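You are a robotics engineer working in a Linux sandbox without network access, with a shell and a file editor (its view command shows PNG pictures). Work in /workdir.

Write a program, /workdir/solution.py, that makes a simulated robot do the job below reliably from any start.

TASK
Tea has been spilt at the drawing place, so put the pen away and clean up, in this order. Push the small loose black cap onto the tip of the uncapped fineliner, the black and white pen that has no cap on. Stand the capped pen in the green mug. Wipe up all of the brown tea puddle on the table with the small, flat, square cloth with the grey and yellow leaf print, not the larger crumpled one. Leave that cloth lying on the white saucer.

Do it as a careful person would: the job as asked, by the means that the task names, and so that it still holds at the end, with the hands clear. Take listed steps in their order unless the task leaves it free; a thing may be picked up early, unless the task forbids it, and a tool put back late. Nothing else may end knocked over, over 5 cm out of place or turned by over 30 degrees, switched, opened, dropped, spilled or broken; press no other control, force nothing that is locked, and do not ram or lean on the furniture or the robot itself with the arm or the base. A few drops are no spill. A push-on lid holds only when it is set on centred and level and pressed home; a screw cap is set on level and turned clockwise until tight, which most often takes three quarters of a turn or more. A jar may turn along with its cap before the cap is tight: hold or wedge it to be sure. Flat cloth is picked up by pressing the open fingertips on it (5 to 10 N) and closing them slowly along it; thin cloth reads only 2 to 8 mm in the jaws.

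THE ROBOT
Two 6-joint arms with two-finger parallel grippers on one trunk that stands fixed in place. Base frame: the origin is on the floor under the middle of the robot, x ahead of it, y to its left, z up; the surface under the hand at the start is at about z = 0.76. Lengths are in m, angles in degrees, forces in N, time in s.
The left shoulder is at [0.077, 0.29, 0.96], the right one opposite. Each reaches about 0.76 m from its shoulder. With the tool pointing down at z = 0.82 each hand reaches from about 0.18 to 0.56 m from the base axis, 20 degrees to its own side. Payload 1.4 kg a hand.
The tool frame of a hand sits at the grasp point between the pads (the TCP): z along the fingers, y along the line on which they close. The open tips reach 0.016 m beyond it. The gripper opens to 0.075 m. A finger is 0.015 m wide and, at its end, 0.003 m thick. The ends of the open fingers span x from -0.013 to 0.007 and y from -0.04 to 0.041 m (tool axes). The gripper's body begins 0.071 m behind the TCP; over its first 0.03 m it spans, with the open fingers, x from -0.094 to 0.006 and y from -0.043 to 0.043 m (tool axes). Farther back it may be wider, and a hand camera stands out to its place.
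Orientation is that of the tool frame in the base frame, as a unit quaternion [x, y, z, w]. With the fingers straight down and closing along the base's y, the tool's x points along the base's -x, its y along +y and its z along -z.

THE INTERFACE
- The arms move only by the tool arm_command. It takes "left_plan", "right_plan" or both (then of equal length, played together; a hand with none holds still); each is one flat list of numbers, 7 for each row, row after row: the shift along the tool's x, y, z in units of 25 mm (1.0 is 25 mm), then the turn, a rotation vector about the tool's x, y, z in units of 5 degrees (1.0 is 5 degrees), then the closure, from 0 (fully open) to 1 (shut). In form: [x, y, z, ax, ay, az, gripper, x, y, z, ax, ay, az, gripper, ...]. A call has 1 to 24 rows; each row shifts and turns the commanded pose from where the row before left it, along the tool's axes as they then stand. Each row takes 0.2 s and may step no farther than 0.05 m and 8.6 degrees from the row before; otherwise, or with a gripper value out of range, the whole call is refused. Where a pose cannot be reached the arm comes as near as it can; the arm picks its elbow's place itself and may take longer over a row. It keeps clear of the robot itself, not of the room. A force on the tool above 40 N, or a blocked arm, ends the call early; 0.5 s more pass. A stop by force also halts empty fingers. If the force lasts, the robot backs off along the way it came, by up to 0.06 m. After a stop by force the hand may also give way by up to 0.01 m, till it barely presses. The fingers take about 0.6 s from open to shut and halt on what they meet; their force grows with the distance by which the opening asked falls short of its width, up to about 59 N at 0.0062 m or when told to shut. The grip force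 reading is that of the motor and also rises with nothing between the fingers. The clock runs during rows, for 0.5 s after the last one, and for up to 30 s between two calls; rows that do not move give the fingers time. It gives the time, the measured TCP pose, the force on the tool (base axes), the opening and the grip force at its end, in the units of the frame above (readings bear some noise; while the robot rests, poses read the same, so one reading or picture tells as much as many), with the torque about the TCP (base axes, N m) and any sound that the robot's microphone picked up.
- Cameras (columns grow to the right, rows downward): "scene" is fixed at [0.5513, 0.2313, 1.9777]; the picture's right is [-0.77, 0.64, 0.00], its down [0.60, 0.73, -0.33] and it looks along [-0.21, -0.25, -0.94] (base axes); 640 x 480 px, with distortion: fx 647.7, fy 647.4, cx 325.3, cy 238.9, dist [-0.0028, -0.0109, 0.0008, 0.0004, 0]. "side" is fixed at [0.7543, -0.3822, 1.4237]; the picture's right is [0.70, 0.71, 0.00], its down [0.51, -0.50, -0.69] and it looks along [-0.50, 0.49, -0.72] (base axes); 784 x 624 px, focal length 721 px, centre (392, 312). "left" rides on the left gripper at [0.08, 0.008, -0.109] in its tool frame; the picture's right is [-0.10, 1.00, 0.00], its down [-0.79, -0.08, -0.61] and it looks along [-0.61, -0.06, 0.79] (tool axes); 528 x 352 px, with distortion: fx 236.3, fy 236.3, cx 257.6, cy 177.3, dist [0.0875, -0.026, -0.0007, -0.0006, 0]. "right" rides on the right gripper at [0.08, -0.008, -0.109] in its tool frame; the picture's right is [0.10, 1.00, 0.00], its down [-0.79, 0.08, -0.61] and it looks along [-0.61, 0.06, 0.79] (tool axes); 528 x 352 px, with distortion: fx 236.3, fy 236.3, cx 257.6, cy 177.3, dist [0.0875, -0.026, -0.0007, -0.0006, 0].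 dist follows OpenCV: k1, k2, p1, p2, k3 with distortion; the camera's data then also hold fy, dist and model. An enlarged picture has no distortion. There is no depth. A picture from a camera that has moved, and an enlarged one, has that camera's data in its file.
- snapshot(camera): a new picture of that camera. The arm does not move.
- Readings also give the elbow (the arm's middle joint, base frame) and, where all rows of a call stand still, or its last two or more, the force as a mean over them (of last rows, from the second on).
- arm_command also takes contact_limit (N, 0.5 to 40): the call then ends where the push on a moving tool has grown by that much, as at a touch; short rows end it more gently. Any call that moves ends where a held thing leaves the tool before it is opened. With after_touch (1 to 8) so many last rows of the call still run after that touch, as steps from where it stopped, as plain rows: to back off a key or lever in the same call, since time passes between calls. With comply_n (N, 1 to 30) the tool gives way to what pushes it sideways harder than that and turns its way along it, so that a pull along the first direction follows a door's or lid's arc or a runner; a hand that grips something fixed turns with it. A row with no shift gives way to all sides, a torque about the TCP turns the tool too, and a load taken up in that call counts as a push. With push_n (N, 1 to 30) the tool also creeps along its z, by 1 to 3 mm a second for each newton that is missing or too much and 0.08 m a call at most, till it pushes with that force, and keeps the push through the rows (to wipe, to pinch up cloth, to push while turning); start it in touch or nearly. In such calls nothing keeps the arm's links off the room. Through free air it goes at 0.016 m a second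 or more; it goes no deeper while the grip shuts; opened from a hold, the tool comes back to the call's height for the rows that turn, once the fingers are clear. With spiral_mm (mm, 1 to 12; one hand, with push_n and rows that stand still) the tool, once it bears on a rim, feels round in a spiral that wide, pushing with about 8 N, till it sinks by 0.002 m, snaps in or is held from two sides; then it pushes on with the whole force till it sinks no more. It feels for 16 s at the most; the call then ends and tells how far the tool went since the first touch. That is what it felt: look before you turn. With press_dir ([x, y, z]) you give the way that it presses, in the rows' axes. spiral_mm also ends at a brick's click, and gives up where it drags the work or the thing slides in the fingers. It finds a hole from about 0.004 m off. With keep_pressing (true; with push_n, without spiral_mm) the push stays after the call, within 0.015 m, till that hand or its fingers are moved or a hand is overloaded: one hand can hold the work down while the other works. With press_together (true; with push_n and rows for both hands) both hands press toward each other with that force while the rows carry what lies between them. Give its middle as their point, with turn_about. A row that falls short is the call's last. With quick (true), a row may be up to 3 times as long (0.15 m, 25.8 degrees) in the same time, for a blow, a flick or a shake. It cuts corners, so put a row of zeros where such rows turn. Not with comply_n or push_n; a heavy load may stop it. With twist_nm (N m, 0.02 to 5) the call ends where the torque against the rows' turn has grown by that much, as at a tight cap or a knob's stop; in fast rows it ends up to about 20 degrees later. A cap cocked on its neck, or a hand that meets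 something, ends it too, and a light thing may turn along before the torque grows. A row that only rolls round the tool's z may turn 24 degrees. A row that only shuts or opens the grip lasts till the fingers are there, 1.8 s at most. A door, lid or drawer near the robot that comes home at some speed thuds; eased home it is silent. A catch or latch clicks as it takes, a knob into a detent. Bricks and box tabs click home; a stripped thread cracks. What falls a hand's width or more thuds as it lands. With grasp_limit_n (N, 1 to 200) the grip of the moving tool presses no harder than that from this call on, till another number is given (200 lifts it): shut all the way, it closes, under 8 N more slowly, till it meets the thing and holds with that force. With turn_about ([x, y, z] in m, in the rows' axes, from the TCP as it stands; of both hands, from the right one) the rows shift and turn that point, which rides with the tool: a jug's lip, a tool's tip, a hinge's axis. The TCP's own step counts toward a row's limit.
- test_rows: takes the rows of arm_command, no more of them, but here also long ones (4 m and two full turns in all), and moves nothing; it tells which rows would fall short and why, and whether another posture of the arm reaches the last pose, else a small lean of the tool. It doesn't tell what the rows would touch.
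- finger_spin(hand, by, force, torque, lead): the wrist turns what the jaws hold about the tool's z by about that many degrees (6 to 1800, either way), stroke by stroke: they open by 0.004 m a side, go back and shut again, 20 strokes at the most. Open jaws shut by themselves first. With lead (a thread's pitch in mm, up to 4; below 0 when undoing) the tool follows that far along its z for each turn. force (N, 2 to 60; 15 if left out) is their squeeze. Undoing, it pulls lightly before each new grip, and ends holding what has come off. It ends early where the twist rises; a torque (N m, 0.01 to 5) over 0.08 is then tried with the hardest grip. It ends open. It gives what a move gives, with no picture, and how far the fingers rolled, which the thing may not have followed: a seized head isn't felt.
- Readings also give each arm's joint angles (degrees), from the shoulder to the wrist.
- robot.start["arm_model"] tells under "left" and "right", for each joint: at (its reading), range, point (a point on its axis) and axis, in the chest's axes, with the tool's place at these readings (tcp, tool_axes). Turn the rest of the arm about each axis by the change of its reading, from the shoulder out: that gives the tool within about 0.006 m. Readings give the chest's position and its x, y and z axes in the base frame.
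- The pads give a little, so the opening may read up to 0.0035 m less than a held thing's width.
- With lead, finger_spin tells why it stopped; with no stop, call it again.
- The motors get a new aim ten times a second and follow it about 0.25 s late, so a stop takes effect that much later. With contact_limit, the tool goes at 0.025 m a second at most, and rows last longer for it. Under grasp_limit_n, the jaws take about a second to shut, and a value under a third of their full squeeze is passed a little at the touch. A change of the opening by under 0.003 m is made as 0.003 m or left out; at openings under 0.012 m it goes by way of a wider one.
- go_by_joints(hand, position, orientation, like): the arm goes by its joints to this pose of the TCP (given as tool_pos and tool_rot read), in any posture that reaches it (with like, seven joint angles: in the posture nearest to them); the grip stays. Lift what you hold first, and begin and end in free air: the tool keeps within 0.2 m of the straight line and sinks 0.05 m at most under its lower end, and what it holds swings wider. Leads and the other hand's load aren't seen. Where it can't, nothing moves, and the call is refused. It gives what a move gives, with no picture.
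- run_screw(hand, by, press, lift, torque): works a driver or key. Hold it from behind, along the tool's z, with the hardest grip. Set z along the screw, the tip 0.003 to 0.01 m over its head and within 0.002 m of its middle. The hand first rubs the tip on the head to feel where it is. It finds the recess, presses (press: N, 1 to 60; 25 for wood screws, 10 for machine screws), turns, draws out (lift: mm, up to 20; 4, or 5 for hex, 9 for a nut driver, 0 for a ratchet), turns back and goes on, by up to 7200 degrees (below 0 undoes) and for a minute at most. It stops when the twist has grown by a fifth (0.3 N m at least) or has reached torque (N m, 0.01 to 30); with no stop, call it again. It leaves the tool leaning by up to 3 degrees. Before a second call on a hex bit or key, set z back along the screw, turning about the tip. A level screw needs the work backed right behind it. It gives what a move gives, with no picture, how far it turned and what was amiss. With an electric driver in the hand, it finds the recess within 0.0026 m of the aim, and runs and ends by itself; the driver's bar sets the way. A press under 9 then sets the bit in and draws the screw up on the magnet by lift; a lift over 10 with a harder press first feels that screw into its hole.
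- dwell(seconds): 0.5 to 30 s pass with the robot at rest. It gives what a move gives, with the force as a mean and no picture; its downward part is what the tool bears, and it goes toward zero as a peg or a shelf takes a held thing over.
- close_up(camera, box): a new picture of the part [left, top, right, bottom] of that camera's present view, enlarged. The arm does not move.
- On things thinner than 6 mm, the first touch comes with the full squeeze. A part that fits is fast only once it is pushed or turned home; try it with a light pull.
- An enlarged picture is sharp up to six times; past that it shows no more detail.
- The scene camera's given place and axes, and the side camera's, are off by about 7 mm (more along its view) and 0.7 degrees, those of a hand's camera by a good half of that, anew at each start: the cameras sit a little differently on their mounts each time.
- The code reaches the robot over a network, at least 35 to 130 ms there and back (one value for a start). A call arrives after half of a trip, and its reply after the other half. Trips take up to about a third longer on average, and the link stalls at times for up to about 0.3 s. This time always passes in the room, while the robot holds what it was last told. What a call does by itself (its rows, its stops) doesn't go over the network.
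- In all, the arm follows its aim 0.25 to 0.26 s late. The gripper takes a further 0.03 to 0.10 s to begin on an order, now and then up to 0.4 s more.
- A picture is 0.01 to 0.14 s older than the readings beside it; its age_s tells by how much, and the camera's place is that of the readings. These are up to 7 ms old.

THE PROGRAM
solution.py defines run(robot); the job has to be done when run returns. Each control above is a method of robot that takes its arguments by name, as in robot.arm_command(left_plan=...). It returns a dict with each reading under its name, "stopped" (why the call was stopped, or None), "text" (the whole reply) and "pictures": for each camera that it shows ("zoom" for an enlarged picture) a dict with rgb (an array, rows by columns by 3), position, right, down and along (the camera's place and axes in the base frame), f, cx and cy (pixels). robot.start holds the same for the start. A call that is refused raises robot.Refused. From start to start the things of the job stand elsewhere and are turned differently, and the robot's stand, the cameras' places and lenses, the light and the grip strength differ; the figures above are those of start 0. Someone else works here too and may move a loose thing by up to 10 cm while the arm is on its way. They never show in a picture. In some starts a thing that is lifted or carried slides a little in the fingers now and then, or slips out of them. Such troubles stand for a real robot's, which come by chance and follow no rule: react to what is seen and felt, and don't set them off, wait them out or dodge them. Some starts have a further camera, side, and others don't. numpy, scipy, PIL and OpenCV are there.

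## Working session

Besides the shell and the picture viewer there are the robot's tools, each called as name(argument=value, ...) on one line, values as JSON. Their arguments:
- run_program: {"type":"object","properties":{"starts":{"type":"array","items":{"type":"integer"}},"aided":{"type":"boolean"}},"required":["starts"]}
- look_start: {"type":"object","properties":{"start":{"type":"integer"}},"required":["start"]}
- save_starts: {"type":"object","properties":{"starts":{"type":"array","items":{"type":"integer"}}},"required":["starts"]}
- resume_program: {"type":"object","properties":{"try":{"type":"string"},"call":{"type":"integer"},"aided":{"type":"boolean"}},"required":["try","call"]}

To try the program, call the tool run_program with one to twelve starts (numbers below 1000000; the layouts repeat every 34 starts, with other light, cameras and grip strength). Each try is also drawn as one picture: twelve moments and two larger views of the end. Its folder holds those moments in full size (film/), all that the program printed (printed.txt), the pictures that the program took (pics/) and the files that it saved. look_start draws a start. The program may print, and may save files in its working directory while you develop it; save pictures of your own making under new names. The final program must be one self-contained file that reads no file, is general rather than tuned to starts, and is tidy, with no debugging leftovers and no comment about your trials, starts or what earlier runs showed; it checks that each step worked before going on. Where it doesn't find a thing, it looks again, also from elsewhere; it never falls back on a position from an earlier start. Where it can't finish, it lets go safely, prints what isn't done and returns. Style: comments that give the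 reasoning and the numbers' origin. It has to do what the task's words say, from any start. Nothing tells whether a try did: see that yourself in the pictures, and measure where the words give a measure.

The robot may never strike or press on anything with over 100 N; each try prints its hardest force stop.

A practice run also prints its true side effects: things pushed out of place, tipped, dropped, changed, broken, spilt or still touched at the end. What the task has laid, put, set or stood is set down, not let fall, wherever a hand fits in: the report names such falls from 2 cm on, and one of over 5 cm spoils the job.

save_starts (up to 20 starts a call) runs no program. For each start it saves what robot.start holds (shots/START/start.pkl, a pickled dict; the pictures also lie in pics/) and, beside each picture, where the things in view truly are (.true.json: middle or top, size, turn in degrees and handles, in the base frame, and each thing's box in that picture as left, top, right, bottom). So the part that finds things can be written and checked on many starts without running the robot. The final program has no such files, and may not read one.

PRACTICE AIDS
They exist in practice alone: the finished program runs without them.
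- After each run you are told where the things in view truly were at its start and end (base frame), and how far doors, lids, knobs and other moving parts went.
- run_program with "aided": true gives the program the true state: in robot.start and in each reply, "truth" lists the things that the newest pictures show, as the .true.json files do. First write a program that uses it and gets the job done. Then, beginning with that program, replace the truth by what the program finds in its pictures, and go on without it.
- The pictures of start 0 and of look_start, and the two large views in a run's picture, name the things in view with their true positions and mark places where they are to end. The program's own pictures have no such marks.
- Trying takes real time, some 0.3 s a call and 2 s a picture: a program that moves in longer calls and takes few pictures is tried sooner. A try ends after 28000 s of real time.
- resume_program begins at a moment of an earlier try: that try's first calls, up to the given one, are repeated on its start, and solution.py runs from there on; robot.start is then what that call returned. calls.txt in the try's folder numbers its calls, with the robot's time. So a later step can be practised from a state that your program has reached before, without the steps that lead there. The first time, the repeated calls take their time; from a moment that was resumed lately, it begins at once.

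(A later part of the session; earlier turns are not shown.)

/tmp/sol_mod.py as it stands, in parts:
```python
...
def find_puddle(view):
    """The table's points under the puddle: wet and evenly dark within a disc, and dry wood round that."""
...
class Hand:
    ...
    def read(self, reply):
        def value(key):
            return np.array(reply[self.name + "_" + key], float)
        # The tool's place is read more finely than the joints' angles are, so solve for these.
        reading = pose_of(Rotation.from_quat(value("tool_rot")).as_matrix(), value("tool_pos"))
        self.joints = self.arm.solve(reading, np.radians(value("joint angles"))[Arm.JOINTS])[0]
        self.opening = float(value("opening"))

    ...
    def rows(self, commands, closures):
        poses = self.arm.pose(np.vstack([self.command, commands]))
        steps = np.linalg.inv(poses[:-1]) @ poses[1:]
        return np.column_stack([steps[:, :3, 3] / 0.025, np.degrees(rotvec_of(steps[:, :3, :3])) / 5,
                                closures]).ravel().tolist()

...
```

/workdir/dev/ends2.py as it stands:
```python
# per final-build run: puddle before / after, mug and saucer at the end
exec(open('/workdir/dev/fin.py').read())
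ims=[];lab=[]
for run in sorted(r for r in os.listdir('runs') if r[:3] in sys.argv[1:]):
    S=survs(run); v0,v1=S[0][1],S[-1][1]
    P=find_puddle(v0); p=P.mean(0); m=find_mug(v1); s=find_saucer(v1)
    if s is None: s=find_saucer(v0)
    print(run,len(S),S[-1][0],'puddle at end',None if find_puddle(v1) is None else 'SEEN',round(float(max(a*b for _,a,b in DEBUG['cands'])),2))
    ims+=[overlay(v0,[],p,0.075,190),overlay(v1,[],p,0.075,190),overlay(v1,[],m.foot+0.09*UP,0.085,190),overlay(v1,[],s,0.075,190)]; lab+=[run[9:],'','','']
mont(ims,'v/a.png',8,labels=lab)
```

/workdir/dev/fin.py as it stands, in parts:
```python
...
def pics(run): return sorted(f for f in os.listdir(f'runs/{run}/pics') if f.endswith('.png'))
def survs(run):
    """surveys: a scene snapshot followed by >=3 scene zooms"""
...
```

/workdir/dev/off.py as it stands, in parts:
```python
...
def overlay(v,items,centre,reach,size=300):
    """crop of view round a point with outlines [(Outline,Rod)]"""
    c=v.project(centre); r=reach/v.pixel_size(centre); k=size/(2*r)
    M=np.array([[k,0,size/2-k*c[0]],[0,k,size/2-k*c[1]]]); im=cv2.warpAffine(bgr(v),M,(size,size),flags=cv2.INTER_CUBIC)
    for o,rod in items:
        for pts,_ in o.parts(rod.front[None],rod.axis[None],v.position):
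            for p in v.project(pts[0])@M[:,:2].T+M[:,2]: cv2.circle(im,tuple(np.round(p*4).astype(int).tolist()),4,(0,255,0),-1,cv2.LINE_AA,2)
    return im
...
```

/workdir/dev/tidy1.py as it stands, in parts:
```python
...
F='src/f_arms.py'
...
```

View /workdir/v/a.png

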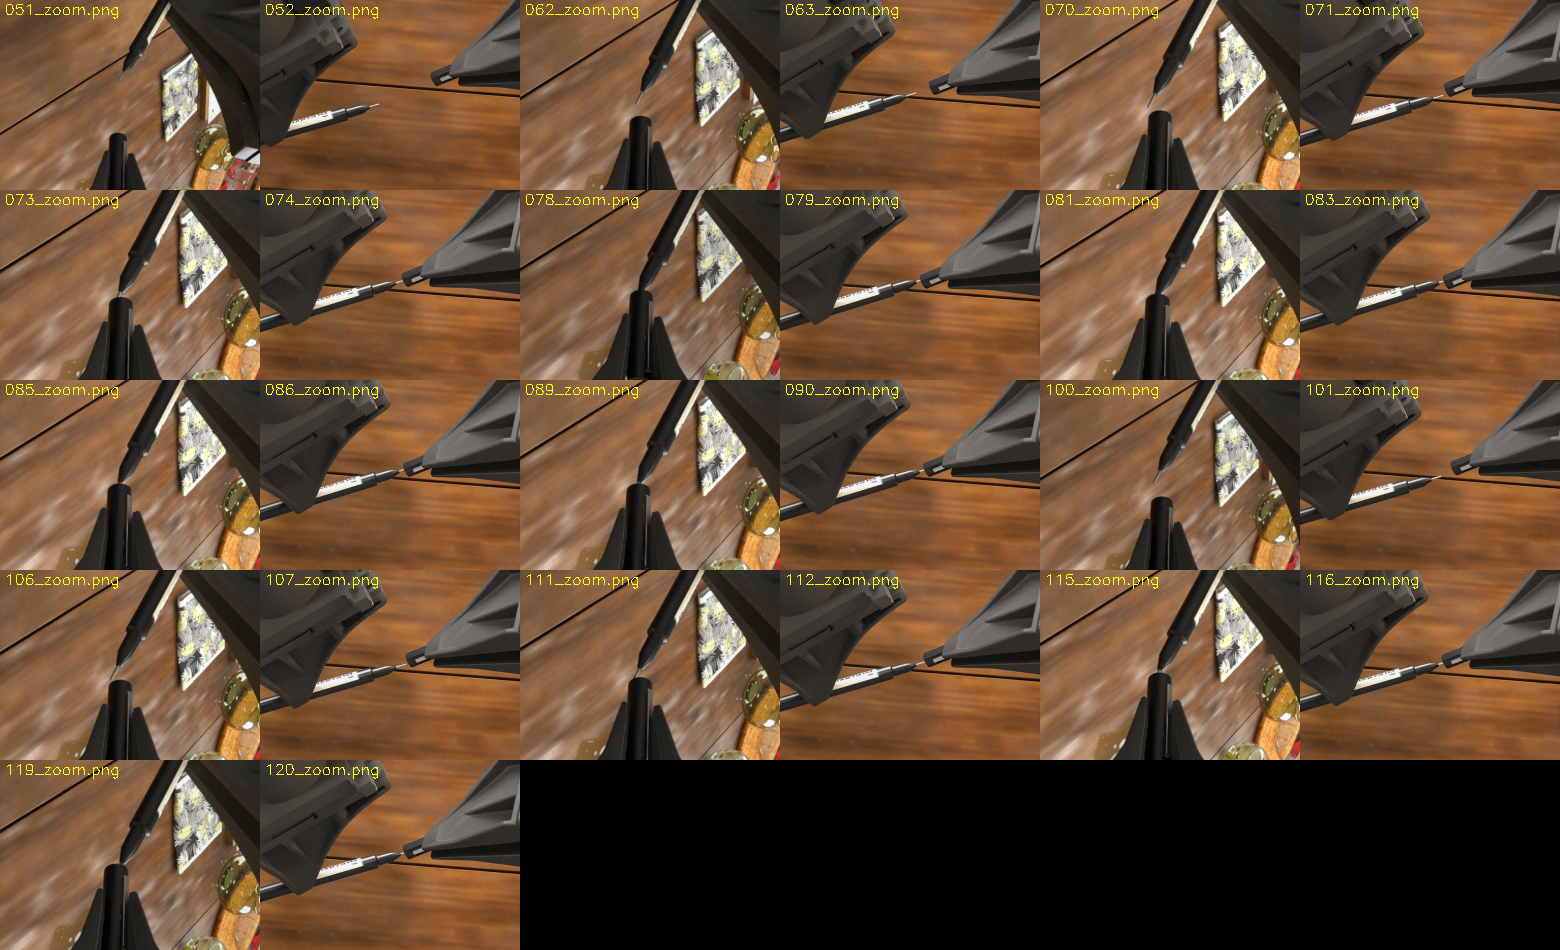

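run_program(starts=[226127,91122,455710,439485,74248,62981,868017,130815,994473,658911,612316,994744], aided=false)

```text
start 226127: the program ran to its end; ended at 254 s after 149 calls; force stops 0; side effects: none; picture: runs/028_start226127/film.png
truly, at the start (base frame, m): 0.5 mm fineliner pen middle [0.416, 0.134, 0.765], turned -99.0 degrees; mug top [0.469, -0.262, 0.767], turned 111.0 degrees; leaf print cloth middle [0.442, 0.213, 0.763], its own corners [[0.397, 0.265, 0.762], [0.392, 0.255, 0.766], [0.488, 0.256, 0.766], [0.493, 0.254, 0.762]], 55% lying open; saucer middle [0.329, -0.035, 0.769], turned 178.0 degrees; pen cap middle [0.339, 0.05, 0.779], turned -90.0 degrees; mug middle [0.462, -0.245, 0.807], turned 111.0 degrees; pressed cranesbill middle [0.343, 0.326, 0.773], turned -90.0 degrees; pressed rock rose middle [0.323, 0.356, 0.773], turned -90.0 degrees; pressed flowering sprig middle [0.443, 0.338, 0.773], turned -90.0 degrees; pressed dandelion leaf middle [0.371, 0.385, 0.773], turned -90.0 degrees; flower press board middle [0.396, 0.381, 0.766], turned -91.0 degrees; magnifying glass middle [0.4, -0.379, 0.764], turned -90.0 degrees; blotting board middle [0.404, 0.388, 0.772], turned -90.0 degrees; round glass cup middle [0.557, 0.264, 0.794], turned -48.0 degrees; rubber stamp middle [0.62, -0.07, 0.799], turned -90.0 degrees; lemongrass bunch middle [0.592, 0.199, 0.875], turned -90.0 degrees
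truly, at the end (base frame, m): 0.5 mm fineliner pen middle [0.462, -0.273, 0.823], turned -74.0 degrees; mug top [0.469, -0.262, 0.767], turned 111.0 degrees; leaf print cloth middle [0.328, -0.036, 0.782], its own corners [[0.343, -0.019, 0.767], [0.323, 0.011, 0.774], [0.373, -0.039, 0.773], [0.363, -0.05, 0.77]], 23% lying open; saucer middle [0.329, -0.035, 0.769], turned 178.0 degrees; pressed seed head middle [0.344, 0.445, 0.773], turned -90.0 degrees; pressed rock rose middle [0.323, 0.356, 0.773], turned -90.0 degrees; pressed dandelion middle [0.398, 0.457, 0.773], turned -90.0 degrees; mobile phone middle [0.397, 0.553, 0.764], turned -89.0 degrees; pressed dandelion leaf middle [0.371, 0.385, 0.773], turned -90.0 degrees; blotting board middle [0.404, 0.388, 0.772], turned -90.0 degrees; flower press board middle [0.396, 0.381, 0.766], turned -91.0 degrees; pressed cranesbill middle [0.343, 0.326, 0.773], turned -90.0 degrees; 0.3 mm fineliner pen middle [0.415, 0.64, 0.765], turned -101.0 degrees; magnifying glass middle [0.4, -0.379, 0.764], turned -90.0 degrees; magnifying glass middle [0.45, 0.608, 0.764], turned -5.0 degrees; pen cap middle [0.449, -0.297, 0.872], turned -66.0 degrees
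truly, parts that move: phone side button slides from 0 (shut) to 1 (open) mm: -0 at the start, -0 to -0 on the way, -0 at the end; ink pad lid turns from 0 (shut) to 170 (open) degrees: -0 at the start, -0 to -0 on the way, -0 at the end
Not done: nothing

start 91122: the program ran to its end; ended at 270 s after 145 calls; force stops 0; side effects: none; picture: runs/028_start91122/film.png
truly, at the start (base frame, m): 0.5 mm fineliner pen middle [0.416, 0.134, 0.765], turned -99.0 degrees; mug top [0.475, -0.105, 0.767], turned 0.0 degrees; leaf print cloth middle [0.442, 0.213, 0.763], its own corners [[0.397, 0.265, 0.762], [0.392, 0.255, 0.766], [0.488, 0.256, 0.766], [0.493, 0.254, 0.762]], 55% lying open; saucer middle [0.426, -0.222, 0.769], turned -90.0 degrees; pen cap middle [0.339, 0.05, 0.779], turned -90.0 degrees; pressed cranesbill middle [0.343, 0.326, 0.773], turned -90.0 degrees; pressed rock rose middle [0.323, 0.356, 0.773], turned -90.0 degrees; pressed flowering sprig middle [0.443, 0.338, 0.773], turned -90.0 degrees; round glass cup middle [0.557, 0.264, 0.794], turned -48.0 degrees; mug middle [0.493, -0.105, 0.807], turned 0.0 degrees; pressed dandelion leaf middle [0.371, 0.385, 0.773], turned -90.0 degrees; flower press board middle [0.396, 0.381, 0.766], turned -91.0 degrees; blotting board middle [0.404, 0.388, 0.772], turned -90.0 degrees; lemongrass bunch middle [0.592, 0.199, 0.875], turned -90.0 degrees; lemongrass vase middle [0.622, 0.172, 0.796], turned -90.0 degrees; pressed seed head middle [0.344, 0.445, 0.773], turned -90.0 degrees
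truly, at the end (base frame, m): 0.5 mm fineliner pen middle [0.471, -0.116, 0.822], turned -28.0 degrees; mug top [0.475, -0.105, 0.767], turned 0.0 degrees; leaf print cloth middle [0.429, -0.224, 0.783], its own corners [[0.42, -0.206, 0.772], [0.416, -0.183, 0.772], [0.471, -0.217, 0.776], [0.472, -0.22, 0.774]], 22% lying open; saucer middle [0.426, -0.222, 0.769], turned -90.0 degrees; pressed seed head middle [0.344, 0.445, 0.773], turned -90.0 degrees; pressed dandelion middle [0.398, 0.457, 0.773], turned -90.0 degrees; pressed rock rose middle [0.323, 0.356, 0.773], turned -90.0 degrees; mobile phone middle [0.397, 0.553, 0.764], turned -89.0 degrees; pressed dandelion leaf middle [0.371, 0.385, 0.773], turned -90.0 degrees; blotting board middle [0.404, 0.388, 0.772], turned -90.0 degrees; flower press board middle [0.396, 0.381, 0.766], turned -91.0 degrees; pressed cranesbill middle [0.343, 0.326, 0.773], turned -90.0 degrees; 0.3 mm fineliner pen middle [0.415, 0.64, 0.765], turned -101.0 degrees; magnifying glass middle [0.4, -0.379, 0.764], turned -90.0 degrees; magnifying glass middle [0.45, 0.608, 0.764], turned -5.0 degrees; pencil middle [0.489, -0.55, 0.764], turned -90.0 degrees
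truly, parts that move: phone side button slides from 0 (shut) to 1 (open) mm: -0 at the start, -0 to -0 on the way, -0 at the end; ink pad lid turns from 0 (shut) to 170 (open) degrees: -0 at the start, -0 to -0 on the way, -0 at the end
Not done: nothing

start 455710: the program ran to its end; ended at 258 s after 142 calls; force stops 0; side effects: none; picture: runs/028_start455710/film.png
truly, at the start (base frame, m): 0.5 mm fineliner pen middle [0.466, 0.134, 0.765], turned -99.0 degrees; mug top [0.555, -0.184, 0.767], turned -120.0 degrees; leaf print cloth middle [0.492, 0.213, 0.763], its own corners [[0.447, 0.265, 0.762], [0.442, 0.255, 0.766], [0.538, 0.256, 0.766], [0.543, 0.254, 0.762]], 55% lying open; saucer middle [0.379, -0.107, 0.769], turned 126.0 degrees; pen cap middle [0.389, 0.05, 0.779], turned -90.0 degrees; mug middle [0.546, -0.2, 0.807], turned -120.0 degrees; pressed cranesbill middle [0.393, 0.326, 0.773], turned -90.0 degrees; pressed rock rose middle [0.373, 0.356, 0.773], turned -90.0 degrees; magnifying glass middle [0.45, -0.379, 0.764], turned -90.0 degrees; pressed flowering sprig middle [0.493, 0.338, 0.773], turned -90.0 degrees; pressed dandelion leaf middle [0.421, 0.385, 0.773], turned -90.0 degrees; flower press board middle [0.446, 0.381, 0.766], turned -91.0 degrees; blotting board middle [0.454, 0.388, 0.772], turned -90.0 degrees; round glass cup middle [0.607, 0.264, 0.794], turned -48.0 degrees; lemongrass bunch middle [0.642, 0.199, 0.875], turned -90.0 degrees; pressed seed head middle [0.394, 0.445, 0.773], turned -90.0 degrees
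truly, at the end (base frame, m): 0.5 mm fineliner pen middle [0.548, -0.19, 0.821], turned -73.0 degrees; mug top [0.555, -0.184, 0.767], turned -120.0 degrees; leaf print cloth middle [0.379, -0.11, 0.782], its own corners [[0.365, -0.087, 0.769], [0.372, -0.061, 0.775], [0.425, -0.113, 0.774], [0.417, -0.128, 0.773]], 24% lying open; saucer middle [0.379, -0.107, 0.769], turned 126.0 degrees; pressed seed head middle [0.394, 0.445, 0.773], turned -90.0 degrees; pressed rock rose middle [0.373, 0.356, 0.773], turned -90.0 degrees; mobile phone middle [0.447, 0.553, 0.764], turned -89.0 degrees; pressed dandelion middle [0.448, 0.457, 0.773], turned -90.0 degrees; pressed dandelion leaf middle [0.421, 0.385, 0.773], turned -90.0 degrees; 0.3 mm fineliner pen middle [0.465, 0.64, 0.765], turned -101.0 degrees; blotting board middle [0.454, 0.388, 0.772], turned -90.0 degrees; pressed cranesbill middle [0.393, 0.326, 0.773], turned -90.0 degrees; flower press board middle [0.446, 0.381, 0.766], turned -91.0 degrees; magnifying glass middle [0.45, -0.379, 0.764], turned -90.0 degrees; magnifying glass middle [0.5, 0.608, 0.764], turned -5.0 degrees; pencil middle [0.491, 0.645, 0.764], turned 79.0 degrees
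truly, parts that move: phone side button slides from 0 (shut) to 1 (open) mm: -0 at the start, -0 to -0 on the way, -0 at the end; ink pad lid turns from 0 (shut) to 170 (open) degrees: -0 at the start, -0 to -0 on the way, -0 at the end
Not done: nothing

start 439485: the program ran to its end; ended at 263 s after 145 calls; force stops 0; side effects: none; picture: runs/028_start439485/film.png
truly, at the start (base frame, m): 0.5 mm fineliner pen middle [0.416, 0.034, 0.765], turned -99.0 degrees; leaf print cloth middle [0.442, 0.113, 0.763], its own corners [[0.397, 0.165, 0.762], [0.392, 0.155, 0.766], [0.488, 0.156, 0.766], [0.493, 0.154, 0.762]], 55% lying open; saucer middle [0.336, -0.322, 0.769], turned 139.0 degrees; pressed seed head middle [0.344, 0.345, 0.773], turned -90.0 degrees; pressed dandelion middle [0.398, 0.357, 0.773], turned -90.0 degrees; mug middle [0.484, -0.224, 0.807], turned -90.0 degrees; mobile phone middle [0.397, 0.453, 0.764], turned -89.0 degrees; pressed dandelion leaf middle [0.371, 0.285, 0.773], turned -90.0 degrees; pressed rock rose middle [0.323, 0.256, 0.773], turned -90.0 degrees; pen cap middle [0.339, -0.05, 0.779], turned -90.0 degrees; blotting board middle [0.404, 0.288, 0.772], turned -90.0 degrees; flower press board middle [0.396, 0.281, 0.766], turned -91.0 degrees; 0.3 mm fineliner pen middle [0.415, 0.54, 0.765], turned -101.0 degrees; magnifying glass middle [0.45, 0.508, 0.764], turned -5.0 degrees; pressed daisy middle [0.473, 0.334, 0.774], turned -90.0 degrees; pressed cranesbill middle [0.343, 0.226, 0.773], turned -90.0 degrees
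truly, at the end (base frame, m): 0.5 mm fineliner pen middle [0.475, -0.214, 0.822], turned -150.0 degrees; mug top [0.484, -0.206, 0.767], turned -90.0 degrees; leaf print cloth middle [0.331, -0.317, 0.778], its own corners [[0.37, -0.316, 0.767], [0.366, -0.303, 0.767], [0.365, -0.359, 0.775], [0.357, -0.352, 0.766]], 25% lying open; saucer middle [0.336, -0.322, 0.769], turned 139.0 degrees; magnifying glass middle [0.4, -0.479, 0.764], turned -90.0 degrees; pressed seed head middle [0.344, 0.345, 0.773], turned -90.0 degrees; pressed dandelion middle [0.398, 0.357, 0.773], turned -90.0 degrees; pressed rock rose middle [0.323, 0.256, 0.773], turned -90.0 degrees; pressed dandelion leaf middle [0.371, 0.285, 0.773], turned -90.0 degrees; blotting board middle [0.404, 0.288, 0.772], turned -90.0 degrees; flower press board middle [0.396, 0.281, 0.766], turned -91.0 degrees; pencil middle [0.489, -0.65, 0.764], turned -90.0 degrees; pressed daisy middle [0.473, 0.334, 0.774], turned -90.0 degrees; pressed cranesbill middle [0.343, 0.226, 0.773], turned -90.0 degrees; pen cap middle [0.454, -0.233, 0.872], turned -70.0 degrees; pressed flowering sprig middle [0.443, 0.238, 0.773], turned -90.0 degrees
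truly, parts that move: ink pad lid turns from 0 (shut) to 170 (open) degrees: -0 at the start, -0 to -0 on the way, -0 at the end
Not done: nothing

start 74248: the program ran to its end; ended at 326 s after 208 calls; force stops 0; side effects: none; picture: runs/028_start74248/film.png
truly, at the start (base frame, m): 0.5 mm fineliner pen middle [0.466, 0.134, 0.765], turned -99.0 degrees; mug top [0.529, -0.141, 0.767], turned -179.0 degrees; leaf print cloth middle [0.492, 0.213, 0.763], its own corners [[0.447, 0.265, 0.762], [0.442, 0.255, 0.766], [0.538, 0.256, 0.766], [0.543, 0.254, 0.762]], 55% lying open; saucer middle [0.357, -0.212, 0.769], turned 94.0 degrees; pen cap middle [0.389, 0.05, 0.779], turned -90.0 degrees; pressed cranesbill middle [0.393, 0.326, 0.773], turned -90.0 degrees; pressed rock rose middle [0.373, 0.356, 0.773], turned -90.0 degrees; mug middle [0.511, -0.142, 0.807], turned -179.0 degrees; pressed dandelion leaf middle [0.421, 0.385, 0.773], turned -90.0 degrees; pressed flowering sprig middle [0.493, 0.338, 0.773], turned -90.0 degrees; flower press board middle [0.446, 0.381, 0.766], turned -91.0 degrees; blotting board middle [0.454, 0.388, 0.772], turned -90.0 degrees; round glass cup middle [0.607, 0.264, 0.794], turned -48.0 degrees; pressed seed head middle [0.394, 0.445, 0.773], turned -90.0 degrees; magnifying glass middle [0.45, -0.379, 0.764], turned -90.0 degrees; pressed dandelion middle [0.448, 0.457, 0.773], turned -90.0 degrees
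truly, at the end (base frame, m): 0.5 mm fineliner pen middle [0.524, -0.154, 0.823], turned -50.0 degrees; mug top [0.529, -0.141, 0.767], turned -179.0 degrees; leaf print cloth middle [0.358, -0.216, 0.782], its own corners [[0.363, -0.208, 0.767], [0.37, -0.177, 0.767], [0.398, -0.229, 0.773], [0.394, -0.239, 0.774]], 22% lying open; saucer middle [0.357, -0.212, 0.769], turned 94.0 degrees; pressed seed head middle [0.394, 0.445, 0.773], turned -90.0 degrees; pressed rock rose middle [0.373, 0.356, 0.773], turned -90.0 degrees; pressed dandelion middle [0.448, 0.457, 0.773], turned -90.0 degrees; mobile phone middle [0.447, 0.553, 0.764], turned -89.0 degrees; pressed dandelion leaf middle [0.421, 0.385, 0.773], turned -90.0 degrees; pressed cranesbill middle [0.393, 0.326, 0.773], turned -90.0 degrees; blotting board middle [0.454, 0.388, 0.772], turned -90.0 degrees; flower press board middle [0.446, 0.381, 0.766], turned -91.0 degrees; 0.3 mm fineliner pen middle [0.465, 0.64, 0.765], turned -101.0 degrees; magnifying glass middle [0.45, -0.379, 0.764], turned -90.0 degrees; magnifying glass middle [0.5, 0.608, 0.764], turned -5.0 degrees; pressed daisy middle [0.523, 0.433, 0.774], turned -90.0 degrees
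truly, parts that move: phone side button slides from 0 (shut) to 1 (open) mm: -0 at the start, -0 to -0 on the way, -0 at the end; ink pad lid turns from 0 (shut) to 170 (open) degrees: -0 at the start, -0 to -0 on the way, -0 at the end
Not done: nothing

start 62981: the program ran to its end; ended at 281 s after 171 calls; force stops 0; side effects: none; picture: runs/028_start62981/film.png
truly, at the start (base frame, m): 0.5 mm fineliner pen middle [0.416, 0.134, 0.765], turned -99.0 degrees; mug top [0.5, -0.15, 0.767], turned -90.0 degrees; leaf print cloth middle [0.442, 0.213, 0.763], its own corners [[0.397, 0.265, 0.762], [0.392, 0.255, 0.766], [0.488, 0.256, 0.766], [0.493, 0.254, 0.762]], 55% lying open; saucer middle [0.37, -0.215, 0.769], turned -87.0 degrees; pen cap middle [0.339, 0.05, 0.779], turned -90.0 degrees; mug middle [0.5, -0.168, 0.807], turned -90.0 degrees; pressed cranesbill middle [0.343, 0.326, 0.773], turned -90.0 degrees; pressed rock rose middle [0.323, 0.356, 0.773], turned -90.0 degrees; pressed flowering sprig middle [0.443, 0.338, 0.773], turned -90.0 degrees; magnifying glass middle [0.4, -0.379, 0.764], turned -90.0 degrees; round glass cup middle [0.557, 0.264, 0.794], turned -48.0 degrees; pressed dandelion leaf middle [0.371, 0.385, 0.773], turned -90.0 degrees; flower press board middle [0.396, 0.381, 0.766], turned -91.0 degrees; lemongrass bunch middle [0.592, 0.199, 0.875], turned -90.0 degrees; blotting board middle [0.404, 0.388, 0.772], turned -90.0 degrees; lemongrass vase middle [0.622, 0.172, 0.796], turned -90.0 degrees
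truly, at the end (base frame, m): 0.5 mm fineliner pen middle [0.496, -0.162, 0.822], turned -60.0 degrees; mug top [0.5, -0.15, 0.767], turned -90.0 degrees; leaf print cloth middle [0.374, -0.22, 0.782], its own corners [[0.379, -0.181, 0.767], [0.382, -0.168, 0.775], [0.415, -0.234, 0.776], [0.388, -0.252, 0.776]], 23% lying open; saucer middle [0.37, -0.215, 0.769], turned -87.0 degrees; pressed seed head middle [0.344, 0.445, 0.773], turned -90.0 degrees; pressed rock rose middle [0.323, 0.356, 0.773], turned -90.0 degrees; pressed dandelion middle [0.398, 0.457, 0.773], turned -90.0 degrees; mobile phone middle [0.397, 0.553, 0.764], turned -89.0 degrees; pressed dandelion leaf middle [0.371, 0.385, 0.773], turned -90.0 degrees; blotting board middle [0.404, 0.388, 0.772], turned -90.0 degrees; flower press board middle [0.396, 0.381, 0.766], turned -91.0 degrees; pressed cranesbill middle [0.343, 0.326, 0.773], turned -90.0 degrees; 0.3 mm fineliner pen middle [0.415, 0.64, 0.765], turned -101.0 degrees; magnifying glass middle [0.45, 0.608, 0.764], turned -5.0 degrees; magnifying glass middle [0.4, -0.379, 0.764], turned -90.0 degrees; pressed daisy middle [0.473, 0.434, 0.774], turned -90.0 degrees
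truly, parts that move: phone side button slides from 0 (shut) to 1 (open) mm: -0 at the start, -0 to -0 on the way, -0 at the end; ink pad lid turns from 0 (shut) to 170 (open) degrees: -0 at the start, -0 to -0 on the way, -0 at the end
Not done: nothing

start 868017: the program ran to its end; ended at 263 s after 143 calls; force stops 0; side effects: none; picture: runs/028_start868017/film.png
truly, at the start (base frame, m): 0.5 mm fineliner pen middle [0.416, 0.084, 0.765], turned -99.0 degrees; mug top [0.474, -0.256, 0.767], turned 19.0 degrees; leaf print cloth middle [0.442, 0.163, 0.763], its own corners [[0.397, 0.215, 0.762], [0.392, 0.205, 0.766], [0.488, 0.206, 0.766], [0.493, 0.204, 0.762]], 55% lying open; saucer middle [0.316, -0.17, 0.769], turned 70.0 degrees; pen cap middle [0.339, 0.0, 0.779], turned -90.0 degrees; mug middle [0.491, -0.25, 0.807], turned 19.0 degrees; pressed cranesbill middle [0.343, 0.276, 0.773], turned -90.0 degrees; pressed rock rose middle [0.323, 0.306, 0.773], turned -90.0 degrees; pressed flowering sprig middle [0.443, 0.288, 0.773], turned -90.0 degrees; pressed dandelion leaf middle [0.371, 0.335, 0.773], turned -90.0 degrees; flower press board middle [0.396, 0.331, 0.766], turned -91.0 degrees; blotting board middle [0.404, 0.338, 0.772], turned -90.0 degrees; round glass cup middle [0.557, 0.214, 0.794], turned -48.0 degrees; magnifying glass middle [0.4, -0.429, 0.764], turned -90.0 degrees; rubber stamp middle [0.62, -0.12, 0.799], turned -90.0 degrees; lemongrass bunch middle [0.592, 0.149, 0.875], turned -90.0 degrees
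truly, at the end (base frame, m): 0.5 mm fineliner pen middle [0.466, -0.267, 0.823], turned -60.0 degrees; mug top [0.474, -0.256, 0.767], turned 19.0 degrees; leaf print cloth middle [0.318, -0.169, 0.781], its own corners [[0.332, -0.143, 0.772], [0.294, -0.152, 0.767], [0.369, -0.147, 0.785], [0.362, -0.149, 0.776]], 24% lying open; saucer middle [0.316, -0.17, 0.769], turned 70.0 degrees; pressed seed head middle [0.344, 0.395, 0.773], turned -90.0 degrees; mobile phone middle [0.397, 0.503, 0.764], turned -89.0 degrees; 0.3 mm fineliner pen middle [0.415, 0.59, 0.765], turned -101.0 degrees; pressed dandelion middle [0.398, 0.407, 0.773], turned -90.0 degrees; magnifying glass middle [0.4, -0.429, 0.764], turned -90.0 degrees; magnifying glass middle [0.45, 0.558, 0.764], turned -5.0 degrees; pressed rock rose middle [0.323, 0.306, 0.773], turned -90.0 degrees; pressed dandelion leaf middle [0.371, 0.335, 0.773], turned -90.0 degrees; pencil middle [0.441, 0.595, 0.764], turned 79.0 degrees; blotting board middle [0.404, 0.338, 0.772], turned -90.0 degrees; flower press board middle [0.396, 0.331, 0.766], turned -91.0 degrees; pen cap middle [0.471, 0.579, 0.766], turned -101.0 degrees
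truly, parts that move: phone side button slides from 0 (shut) to 1 (open) mm: -0 at the start, -0 to -0 on the way, -0 at the end; ink pad lid turns from 0 (shut) to 170 (open) degrees: -0 at the start, -0 to -0 on the way, -0 at the end
Not done: nothing

start 130815: the program ran to its end; ended at 258 s after 144 calls; force stops 0; side effects: none; picture: runs/028_start130815/film.png
truly, at the start (base frame, m): 0.5 mm fineliner pen middle [0.466, 0.034, 0.765], turned -99.0 degrees; mug top [0.53, -0.35, 0.767], turned -169.0 degrees; leaf print cloth middle [0.492, 0.113, 0.763], its own corners [[0.447, 0.165, 0.762], [0.442, 0.155, 0.766], [0.538, 0.156, 0.766], [0.543, 0.154, 0.762]], 55% lying open; saucer middle [0.385, -0.187, 0.769], turned 169.0 degrees; pressed seed head middle [0.394, 0.345, 0.773], turned -90.0 degrees; pen cap middle [0.389, -0.05, 0.779], turned -90.0 degrees; pressed dandelion middle [0.447, 0.357, 0.773], turned -90.0 degrees; mobile phone middle [0.447, 0.453, 0.764], turned -89.0 degrees; pressed rock rose middle [0.373, 0.256, 0.773], turned -90.0 degrees; pressed dandelion leaf middle [0.421, 0.285, 0.773], turned -90.0 degrees; blotting board middle [0.454, 0.288, 0.772], turned -90.0 degrees; 0.3 mm fineliner pen middle [0.465, 0.54, 0.765], turned -101.0 degrees; flower press board middle [0.446, 0.281, 0.766], turned -91.0 degrees; mug middle [0.512, -0.353, 0.807], turned -169.0 degrees; magnifying glass middle [0.5, 0.508, 0.764], turned -5.0 degrees; pressed cranesbill middle [0.393, 0.226, 0.773], turned -90.0 degrees
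truly, at the end (base frame, m): 0.5 mm fineliner pen middle [0.517, -0.357, 0.823], turned -69.0 degrees; mug top [0.53, -0.35, 0.767], turned -169.0 degrees; leaf print cloth middle [0.386, -0.188, 0.78], its own corners [[0.348, -0.187, 0.767], [0.359, -0.156, 0.771], [0.429, -0.155, 0.781], [0.429, -0.159, 0.777]], 25% lying open; saucer middle [0.385, -0.187, 0.769], turned 169.0 degrees; mobile phone middle [0.447, 0.453, 0.764], turned -89.0 degrees; pressed seed head middle [0.394, 0.345, 0.773], turned -90.0 degrees; 0.3 mm fineliner pen middle [0.465, 0.54, 0.765], turned -101.0 degrees; magnifying glass middle [0.45, -0.479, 0.764], turned -90.0 degrees; pen cap middle [0.498, -0.374, 0.873], turned -78.0 degrees; pressed dandelion middle [0.447, 0.357, 0.773], turned -90.0 degrees; magnifying glass middle [0.5, 0.508, 0.764], turned -5.0 degrees; pencil middle [0.491, 0.546, 0.764], turned 79.0 degrees; pressed rock rose middle [0.373, 0.256, 0.773], turned -90.0 degrees; pressed dandelion leaf middle [0.421, 0.285, 0.773], turned -90.0 degrees; pen cap middle [0.521, 0.529, 0.766], turned -101.0 degrees; lavender sketch middle [0.494, 0.648, 0.76], its own corners [[0.416, 0.74, 0.76], [0.386, 0.595, 0.76], [0.572, 0.557, 0.76], [0.602, 0.701, 0.76]], 100% lying open
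truly, parts that move: phone side button slides from 0 (shut) to 1 (open) mm: -0 at the start, -0 to -0 on the way, -0 at the end; ink pad lid turns from 0 (shut) to 170 (open) degrees: -0 at the start, -0 to -0 on the way, -0 at the end
Not done: nothing

start 994473: the program ran to its end; ended at 244 s after 144 calls; force stops 0; side effects: none; picture: runs/028_start994473/film.png
truly, at the start (base frame, m): 0.5 mm fineliner pen middle [0.466, 0.034, 0.765], turned -99.0 degrees; mug top [0.536, -0.3, 0.767], turned 58.0 degrees; leaf print cloth middle [0.492, 0.113, 0.763], its own corners [[0.447, 0.165, 0.762], [0.442, 0.155, 0.766], [0.538, 0.156, 0.766], [0.543, 0.154, 0.762]], 55% lying open; saucer middle [0.379, -0.23, 0.769], turned 122.0 degrees; pen cap middle [0.389, -0.05, 0.779], turned -90.0 degrees; mug middle [0.545, -0.285, 0.807], turned 58.0 degrees; pressed seed head middle [0.394, 0.345, 0.773], turned -90.0 degrees; pressed dandelion middle [0.448, 0.357, 0.773], turned -90.0 degrees; mobile phone middle [0.447, 0.453, 0.764], turned -89.0 degrees; pressed rock rose middle [0.373, 0.256, 0.773], turned -90.0 degrees; pressed dandelion leaf middle [0.421, 0.285, 0.773], turned -90.0 degrees; 0.3 mm fineliner pen middle [0.465, 0.54, 0.765], turned -101.0 degrees; blotting board middle [0.454, 0.288, 0.772], turned -90.0 degrees; flower press board middle [0.446, 0.281, 0.766], turned -91.0 degrees; magnifying glass middle [0.5, 0.508, 0.764], turned -5.0 degrees; pressed cranesbill middle [0.393, 0.226, 0.773], turned -90.0 degrees
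truly, at the end (base frame, m): 0.5 mm fineliner pen middle [0.527, -0.305, 0.821], turned -39.0 degrees; mug top [0.536, -0.3, 0.767], turned 58.0 degrees; leaf print cloth middle [0.374, -0.232, 0.779], its own corners [[0.388, -0.198, 0.766], [0.377, -0.195, 0.769], [0.432, -0.225, 0.781], [0.429, -0.242, 0.776]], 27% lying open; saucer middle [0.379, -0.23, 0.769], turned 122.0 degrees; magnifying glass middle [0.45, -0.479, 0.764], turned -90.0 degrees; pressed rock rose middle [0.373, 0.256, 0.773], turned -90.0 degrees; pen cap middle [0.505, -0.325, 0.869], turned -65.0 degrees; pressed dandelion leaf middle [0.421, 0.285, 0.773], turned -90.0 degrees; blotting board middle [0.454, 0.288, 0.772], turned -90.0 degrees; flower press board middle [0.446, 0.281, 0.766], turned -91.0 degrees; pressed cranesbill middle [0.393, 0.226, 0.773], turned -90.0 degrees; pencil middle [0.539, -0.65, 0.764], turned -90.0 degrees; mug middle [0.545, -0.285, 0.807], turned 58.0 degrees
truly, parts that move: ink pad lid turns from 0 (shut) to 170 (open) degrees: -0 at the start, -0 to -0 on the way, -0 at the end
Not done: nothing

start 658911: the program ran to its end; ended at 241 s after 139 calls; force stops 0; side effects: none; picture: runs/028_start658911/film.png
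truly, at the start (base frame, m): 0.5 mm fineliner pen middle [0.416, 0.084, 0.765], turned -99.0 degrees; leaf print cloth middle [0.442, 0.163, 0.763], its own corners [[0.397, 0.215, 0.762], [0.392, 0.205, 0.766], [0.488, 0.206, 0.766], [0.493, 0.204, 0.762]], 55% lying open; saucer middle [0.308, -0.17, 0.769], turned 85.0 degrees; pressed seed head middle [0.344, 0.395, 0.773], turned -90.0 degrees; pressed dandelion middle [0.398, 0.407, 0.773], turned -90.0 degrees; mobile phone middle [0.397, 0.503, 0.764], turned -89.0 degrees; pressed rock rose middle [0.323, 0.306, 0.773], turned -90.0 degrees; pressed dandelion leaf middle [0.371, 0.335, 0.773], turned -90.0 degrees; blotting board middle [0.404, 0.338, 0.772], turned -90.0 degrees; flower press board middle [0.396, 0.331, 0.766], turned -91.0 degrees; pressed cranesbill middle [0.343, 0.276, 0.773], turned -90.0 degrees; pressed daisy middle [0.473, 0.384, 0.774], turned -90.0 degrees; 0.3 mm fineliner pen middle [0.415, 0.59, 0.765], turned -101.0 degrees; magnifying glass middle [0.45, 0.558, 0.764], turned -5.0 degrees; pressed flowering sprig middle [0.443, 0.288, 0.773], turned -90.0 degrees; pencil middle [0.441, 0.595, 0.764], turned 79.0 degrees
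truly, at the end (base frame, m): 0.5 mm fineliner pen middle [0.495, -0.284, 0.819], turned 170.0 degrees; mug top [0.498, -0.28, 0.767], turned -126.0 degrees; leaf print cloth middle [0.306, -0.172, 0.777], its own corners [[0.298, -0.13, 0.772], [0.292, -0.133, 0.772], [0.349, -0.138, 0.777], [0.351, -0.148, 0.775]], 28% lying open; saucer middle [0.308, -0.17, 0.769], turned 85.0 degrees; pressed dandelion middle [0.398, 0.407, 0.773], turned -90.0 degrees; magnifying glass middle [0.4, -0.429, 0.764], turned -90.0 degrees; pressed rock rose middle [0.323, 0.306, 0.773], turned -90.0 degrees; pressed dandelion leaf middle [0.371, 0.335, 0.773], turned -90.0 degrees; blotting board middle [0.404, 0.338, 0.772], turned -90.0 degrees; flower press board middle [0.396, 0.331, 0.766], turned -91.0 degrees; pressed cranesbill middle [0.343, 0.276, 0.773], turned -90.0 degrees; pencil middle [0.489, -0.6, 0.764], turned -90.0 degrees; pen cap middle [0.473, -0.307, 0.865], turned -105.0 degrees; pressed daisy middle [0.473, 0.384, 0.774], turned -90.0 degrees; pressed flowering sprig middle [0.443, 0.288, 0.773], turned -90.0 degrees; mug middle [0.488, -0.295, 0.807], turned -126.0 degrees
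truly, parts that move: ink pad lid turns from 0 (shut) to 170 (open) degrees: -0 at the start, -0 to -0 on the way, -0 at the end
Not done: nothing

start 612316: the program ran to its end; ended at 260 s after 156 calls; force stops 0; side effects: none; picture: runs/028_start612316/film.png
truly, at the start (base frame, m): 0.5 mm fineliner pen middle [0.466, 0.084, 0.765], turned -99.0 degrees; mug top [0.55, -0.2, 0.767], turned -90.0 degrees; leaf print cloth middle [0.492, 0.163, 0.763], its own corners [[0.447, 0.215, 0.762], [0.442, 0.205, 0.766], [0.538, 0.206, 0.766], [0.543, 0.204, 0.762]], 55% lying open; saucer middle [0.407, -0.282, 0.769], turned -79.0 degrees; pressed seed head middle [0.394, 0.395, 0.773], turned -90.0 degrees; pressed rock rose middle [0.373, 0.306, 0.773], turned -90.0 degrees; pressed dandelion middle [0.448, 0.407, 0.773], turned -90.0 degrees; pressed dandelion leaf middle [0.421, 0.335, 0.773], turned -90.0 degrees; mobile phone middle [0.447, 0.503, 0.764], turned -89.0 degrees; blotting board middle [0.454, 0.338, 0.772], turned -90.0 degrees; flower press board middle [0.446, 0.331, 0.766], turned -91.0 degrees; pressed cranesbill middle [0.393, 0.276, 0.773], turned -90.0 degrees; pen cap middle [0.389, 0.0, 0.779], turned -90.0 degrees; 0.3 mm fineliner pen middle [0.465, 0.59, 0.765], turned -101.0 degrees; pressed daisy middle [0.523, 0.383, 0.774], turned -90.0 degrees; magnifying glass middle [0.5, 0.558, 0.764], turned -5.0 degrees
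truly, at the end (base frame, m): 0.5 mm fineliner pen middle [0.543, -0.207, 0.821], turned -36.0 degrees; mug top [0.55, -0.2, 0.767], turned -90.0 degrees; leaf print cloth middle [0.408, -0.28, 0.782], its own corners [[0.414, -0.275, 0.766], [0.4, -0.249, 0.771], [0.47, -0.271, 0.781], [0.468, -0.276, 0.778]], 25% lying open; saucer middle [0.407, -0.282, 0.769], turned -79.0 degrees; pressed seed head middle [0.394, 0.395, 0.773], turned -90.0 degrees; mobile phone middle [0.447, 0.503, 0.764], turned -89.0 degrees; pressed dandelion middle [0.448, 0.407, 0.773], turned -90.0 degrees; pressed rock rose middle [0.373, 0.306, 0.773], turned -90.0 degrees; 0.3 mm fineliner pen middle [0.465, 0.59, 0.765], turned -101.0 degrees; magnifying glass middle [0.45, -0.429, 0.764], turned -90.0 degrees; pressed dandelion leaf middle [0.421, 0.335, 0.773], turned -90.0 degrees; magnifying glass middle [0.5, 0.558, 0.764], turned -5.0 degrees; blotting board middle [0.454, 0.338, 0.772], turned -90.0 degrees; flower press board middle [0.446, 0.331, 0.766], turned -91.0 degrees; pressed cranesbill middle [0.393, 0.276, 0.773], turned -90.0 degrees; pencil middle [0.491, 0.595, 0.764], turned 79.0 degrees
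truly, parts that move: phone side button slides from 0 (shut) to 1 (open) mm: -0 at the start, -0 to -0 on the way, -0 at the end; ink pad lid turns from 0 (shut) to 170 (open) degrees: -0 at the start, -0 to -0 on the way, -0 at the end; teapot plunger slides from 0 (shut) to 45 (open) mm: -0 at the start, -0 to -0 on the way, -0 at the end
Not done: nothing

start 994744: the program ran to its end; ended at 249 s after 137 calls; force stops 0; side effects: none; picture: runs/028_start994744/film.png
truly, at the start (base frame, m): 0.5 mm fineliner pen middle [0.416, 0.134, 0.765], turned -99.0 degrees; mug top [0.47, -0.182, 0.767], turned -13.0 degrees; leaf print cloth middle [0.442, 0.213, 0.763], its own corners [[0.397, 0.265, 0.762], [0.392, 0.255, 0.766], [0.488, 0.256, 0.766], [0.493, 0.254, 0.762]], 55% lying open; saucer middle [0.329, -0.075, 0.769], turned 10.0 degrees; pen cap middle [0.339, 0.05, 0.779], turned -90.0 degrees; mug middle [0.487, -0.186, 0.807], turned -13.0 degrees; pressed cranesbill middle [0.343, 0.326, 0.773], turned -90.0 degrees; pressed rock rose middle [0.323, 0.356, 0.773], turned -90.0 degrees; pressed flowering sprig middle [0.443, 0.338, 0.773], turned -90.0 degrees; round glass cup middle [0.557, 0.264, 0.794], turned -48.0 degrees; pressed dandelion leaf middle [0.371, 0.385, 0.773], turned -90.0 degrees; flower press board middle [0.396, 0.381, 0.766], turned -91.0 degrees; magnifying glass middle [0.4, -0.379, 0.764], turned -90.0 degrees; lemongrass bunch middle [0.592, 0.199, 0.875], turned -90.0 degrees; blotting board middle [0.404, 0.388, 0.772], turned -90.0 degrees; lemongrass vase middle [0.622, 0.172, 0.796], turned -90.0 degrees
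truly, at the end (base frame, m): 0.5 mm fineliner pen middle [0.466, -0.195, 0.823], turned -109.0 degrees; mug top [0.47, -0.182, 0.767], turned -13.0 degrees; leaf print cloth middle [0.33, -0.074, 0.78], its own corners [[0.334, -0.054, 0.767], [0.338, -0.024, 0.777], [0.375, -0.092, 0.776], [0.36, -0.097, 0.767]], 28% lying open; saucer middle [0.329, -0.075, 0.769], turned 10.0 degrees; pressed seed head middle [0.344, 0.445, 0.773], turned -90.0 degrees; pressed rock rose middle [0.323, 0.356, 0.773], turned -90.0 degrees; pressed dandelion middle [0.397, 0.457, 0.773], turned -90.0 degrees; mobile phone middle [0.397, 0.553, 0.764], turned -89.0 degrees; pressed dandelion leaf middle [0.371, 0.385, 0.773], turned -90.0 degrees; blotting board middle [0.404, 0.388, 0.772], turned -90.0 degrees; flower press board middle [0.396, 0.381, 0.766], turned -91.0 degrees; pressed cranesbill middle [0.343, 0.326, 0.773], turned -90.0 degrees; 0.3 mm fineliner pen middle [0.415, 0.64, 0.765], turned -101.0 degrees; magnifying glass middle [0.4, -0.379, 0.764], turned -90.0 degrees; magnifying glass middle [0.45, 0.608, 0.764], turned -5.0 degrees; pressed daisy middle [0.473, 0.434, 0.774], turned -90.0 degrees
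truly, parts that move: ink pad lid turns from 0 (shut) to 170 (open) degrees: -0 at the start, -0 to -0 on the way, -0 at the end
Not done: nothing
```

```bash
cd /workdir && python3 dev/ends2.py 028 | cut -c1-80; for r in runs/027_* runs/028_*; do python3 - "$r" <<'EOF'
import sys,os,json
r=sys.argv[1]; F=sorted(f for f in os.listdir(r+'/pics') if f.endswith('.png'))
# zooms between the left hand's look at the meeting and the next hand picture
i=max(k for k,f in enumerate(F[:40]) if f.endswith('left.png') and F[k+1].endswith('zoom.png') and F[k+2].endswith('zoom.png'))
j=next(k for k in range(i+1,len(F)) if not F[k].endswith('zoom.png'))
print(r[14:],(j-i-1)//2,end='; ')
EOF
done
```

```text
028_start130815 2 166_scene.png puddle at end None 0.2
028_start226127 2 169_scene.png puddle at end None 0.05
028_start439485 2 167_scene.png puddle at end None 0.17
028_start455710 2 163_scene.png puddle at end None 0.13
028_start612316 2 175_scene.png puddle at end None 0.13
028_start62981 2 195_scene.png puddle at end None 0.1
028_start658911 2 160_scene.png puddle at end None 0.07
028_start74248 2 236_scene.png puddle at end None 0.09
028_start868017 2 164_scene.png puddle at end None 0.18
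028_start91122 2 168_scene.png puddle at end None 0.07
028_start994473 2 163_scene.png puddle at end None 0.21
028_start994744 2 160_scene.png puddle at end None 0.19
159176 6; 340563 6; 415002 6; 562913 13; 612097 6; 61816 6; 683554 6; 76954 6; 862168 6; 954893 8; 994908 7; 99702 6; 130815 6; 226127 7; 439485 5; 455710 6; 612316 7; 62981 11; 658911 5; 74248 17; 868017 6; 91122 6; 994473 5; 994744 5; 
```

View /workdir/v/a.png

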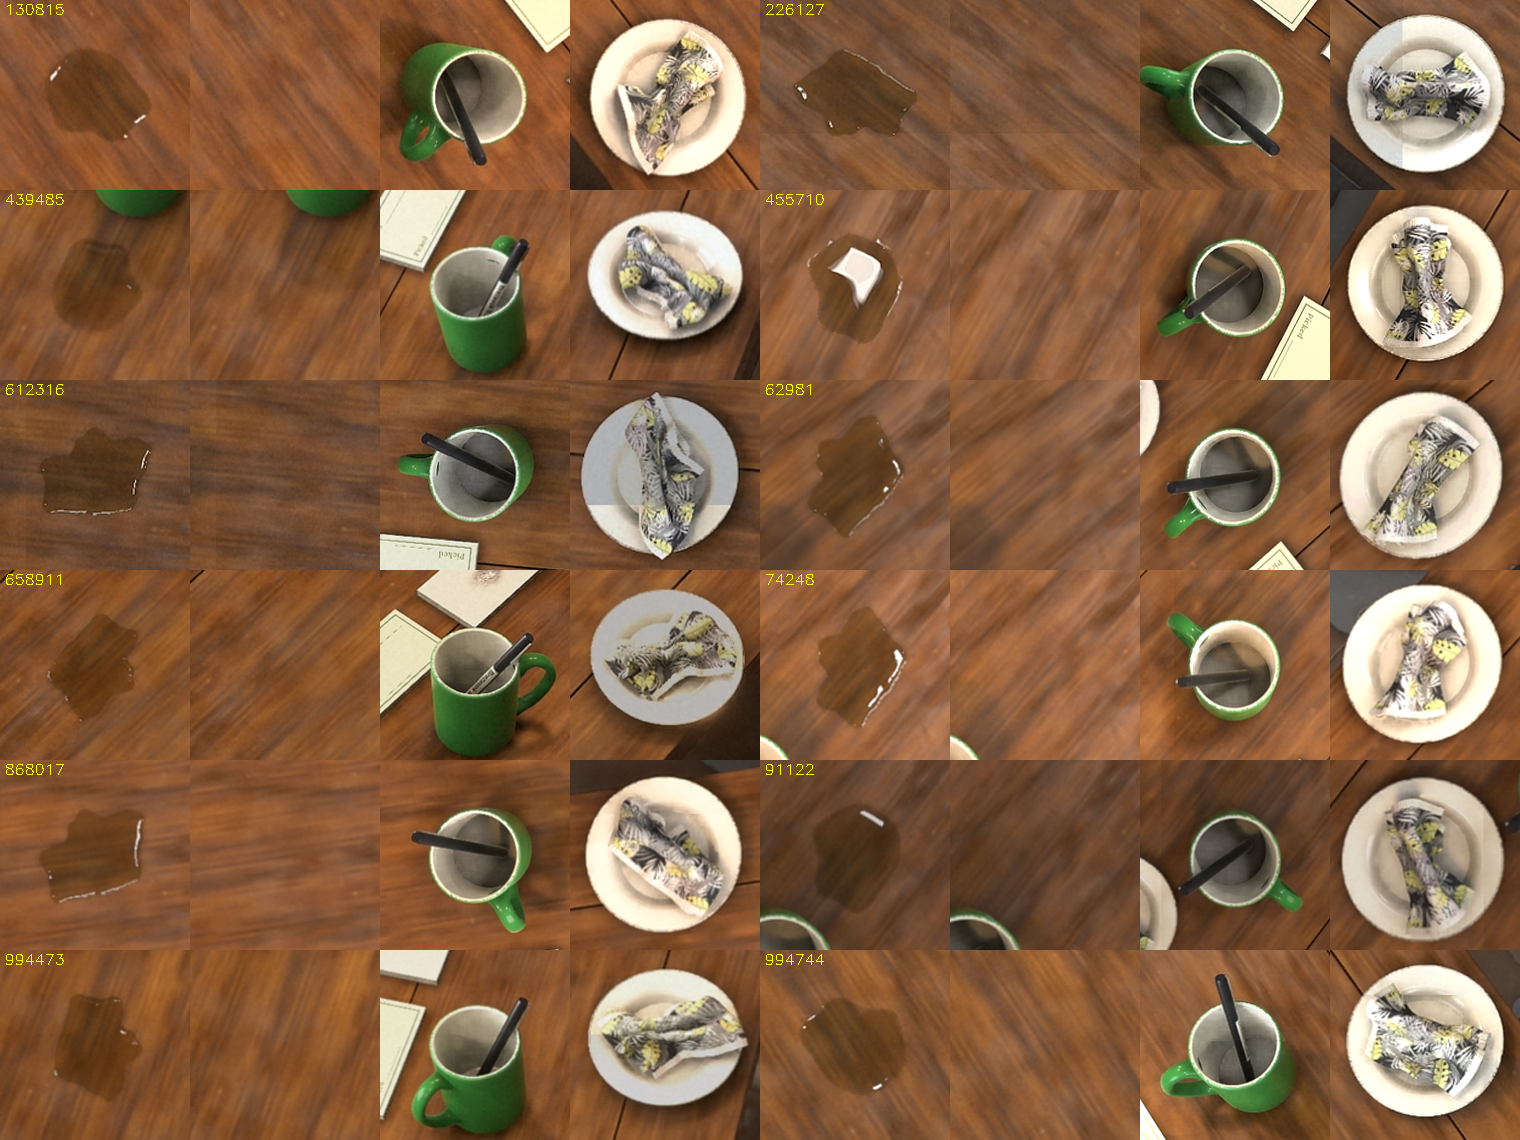

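```bash
cd /workdir && cat > dev/t42.py <<'EOF'
exec(open('/workdir/dev/fin.py').read())
run='028_start439485'; S=survs(run); v0,v1=S[0][1],S[-1][1]; P=find_puddle(v0); p=P.mean(0)
ims=[overlay(v,[],p,0.085,390) for v in (v0,v1)]
Z=[f for f in pics(run) if f.endswith('zoom.png') and 100<int(f[:3])<165]; print(Z)
ims+=[cv2.resize(cv2.imread(f'runs/{run}/pics/{f}')[:,80:560],(390,390),interpolation=cv2.INTER_AREA) for f in (Z[-3],Z[-1])]
top=np.hstack(ims); rows=[top]
for run in('028_start74248','028_start62981'):
    F=pics(run); i=max(k for k,f in enumerate(F[:40]) if f.endswith('left.png') and F[k+1].endswith('zoom.png') and F[k+2].endswith('zoom.png'))
    j=next(k for k in range(i+1,len(F)) if not F[k].endswith('zoom.png')); Z=F[i+1:j][::2]; print(run,[z[:3] for z in Z])
    T=[cv2.resize(cv2.imread(f'runs/{run}/pics/{f}')[40:310,180:350],(86,136),interpolation=cv2.INTER_AREA) for f in Z]
    row=np.zeros((136,1560,3),np.uint8); r=np.hstack(T); row[:,:r.shape[1]]=r; rows.append(row)
cv2.imwrite('v/a.png',np.vstack(rows))
EOF
python3 dev/t42.py
```

```text
['102_zoom.png', '124_zoom.png', '139_zoom.png', '154_zoom.png']
028_start74248 ['048', '059', '064', '075', '080', '083', '096', '100', '106', '111', '114', '123', '132', '139', '143', '147', '150']
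028_start62981 ['052', '057', '067', '070', '074', '078', '085', '096', '100', '105', '108']
```

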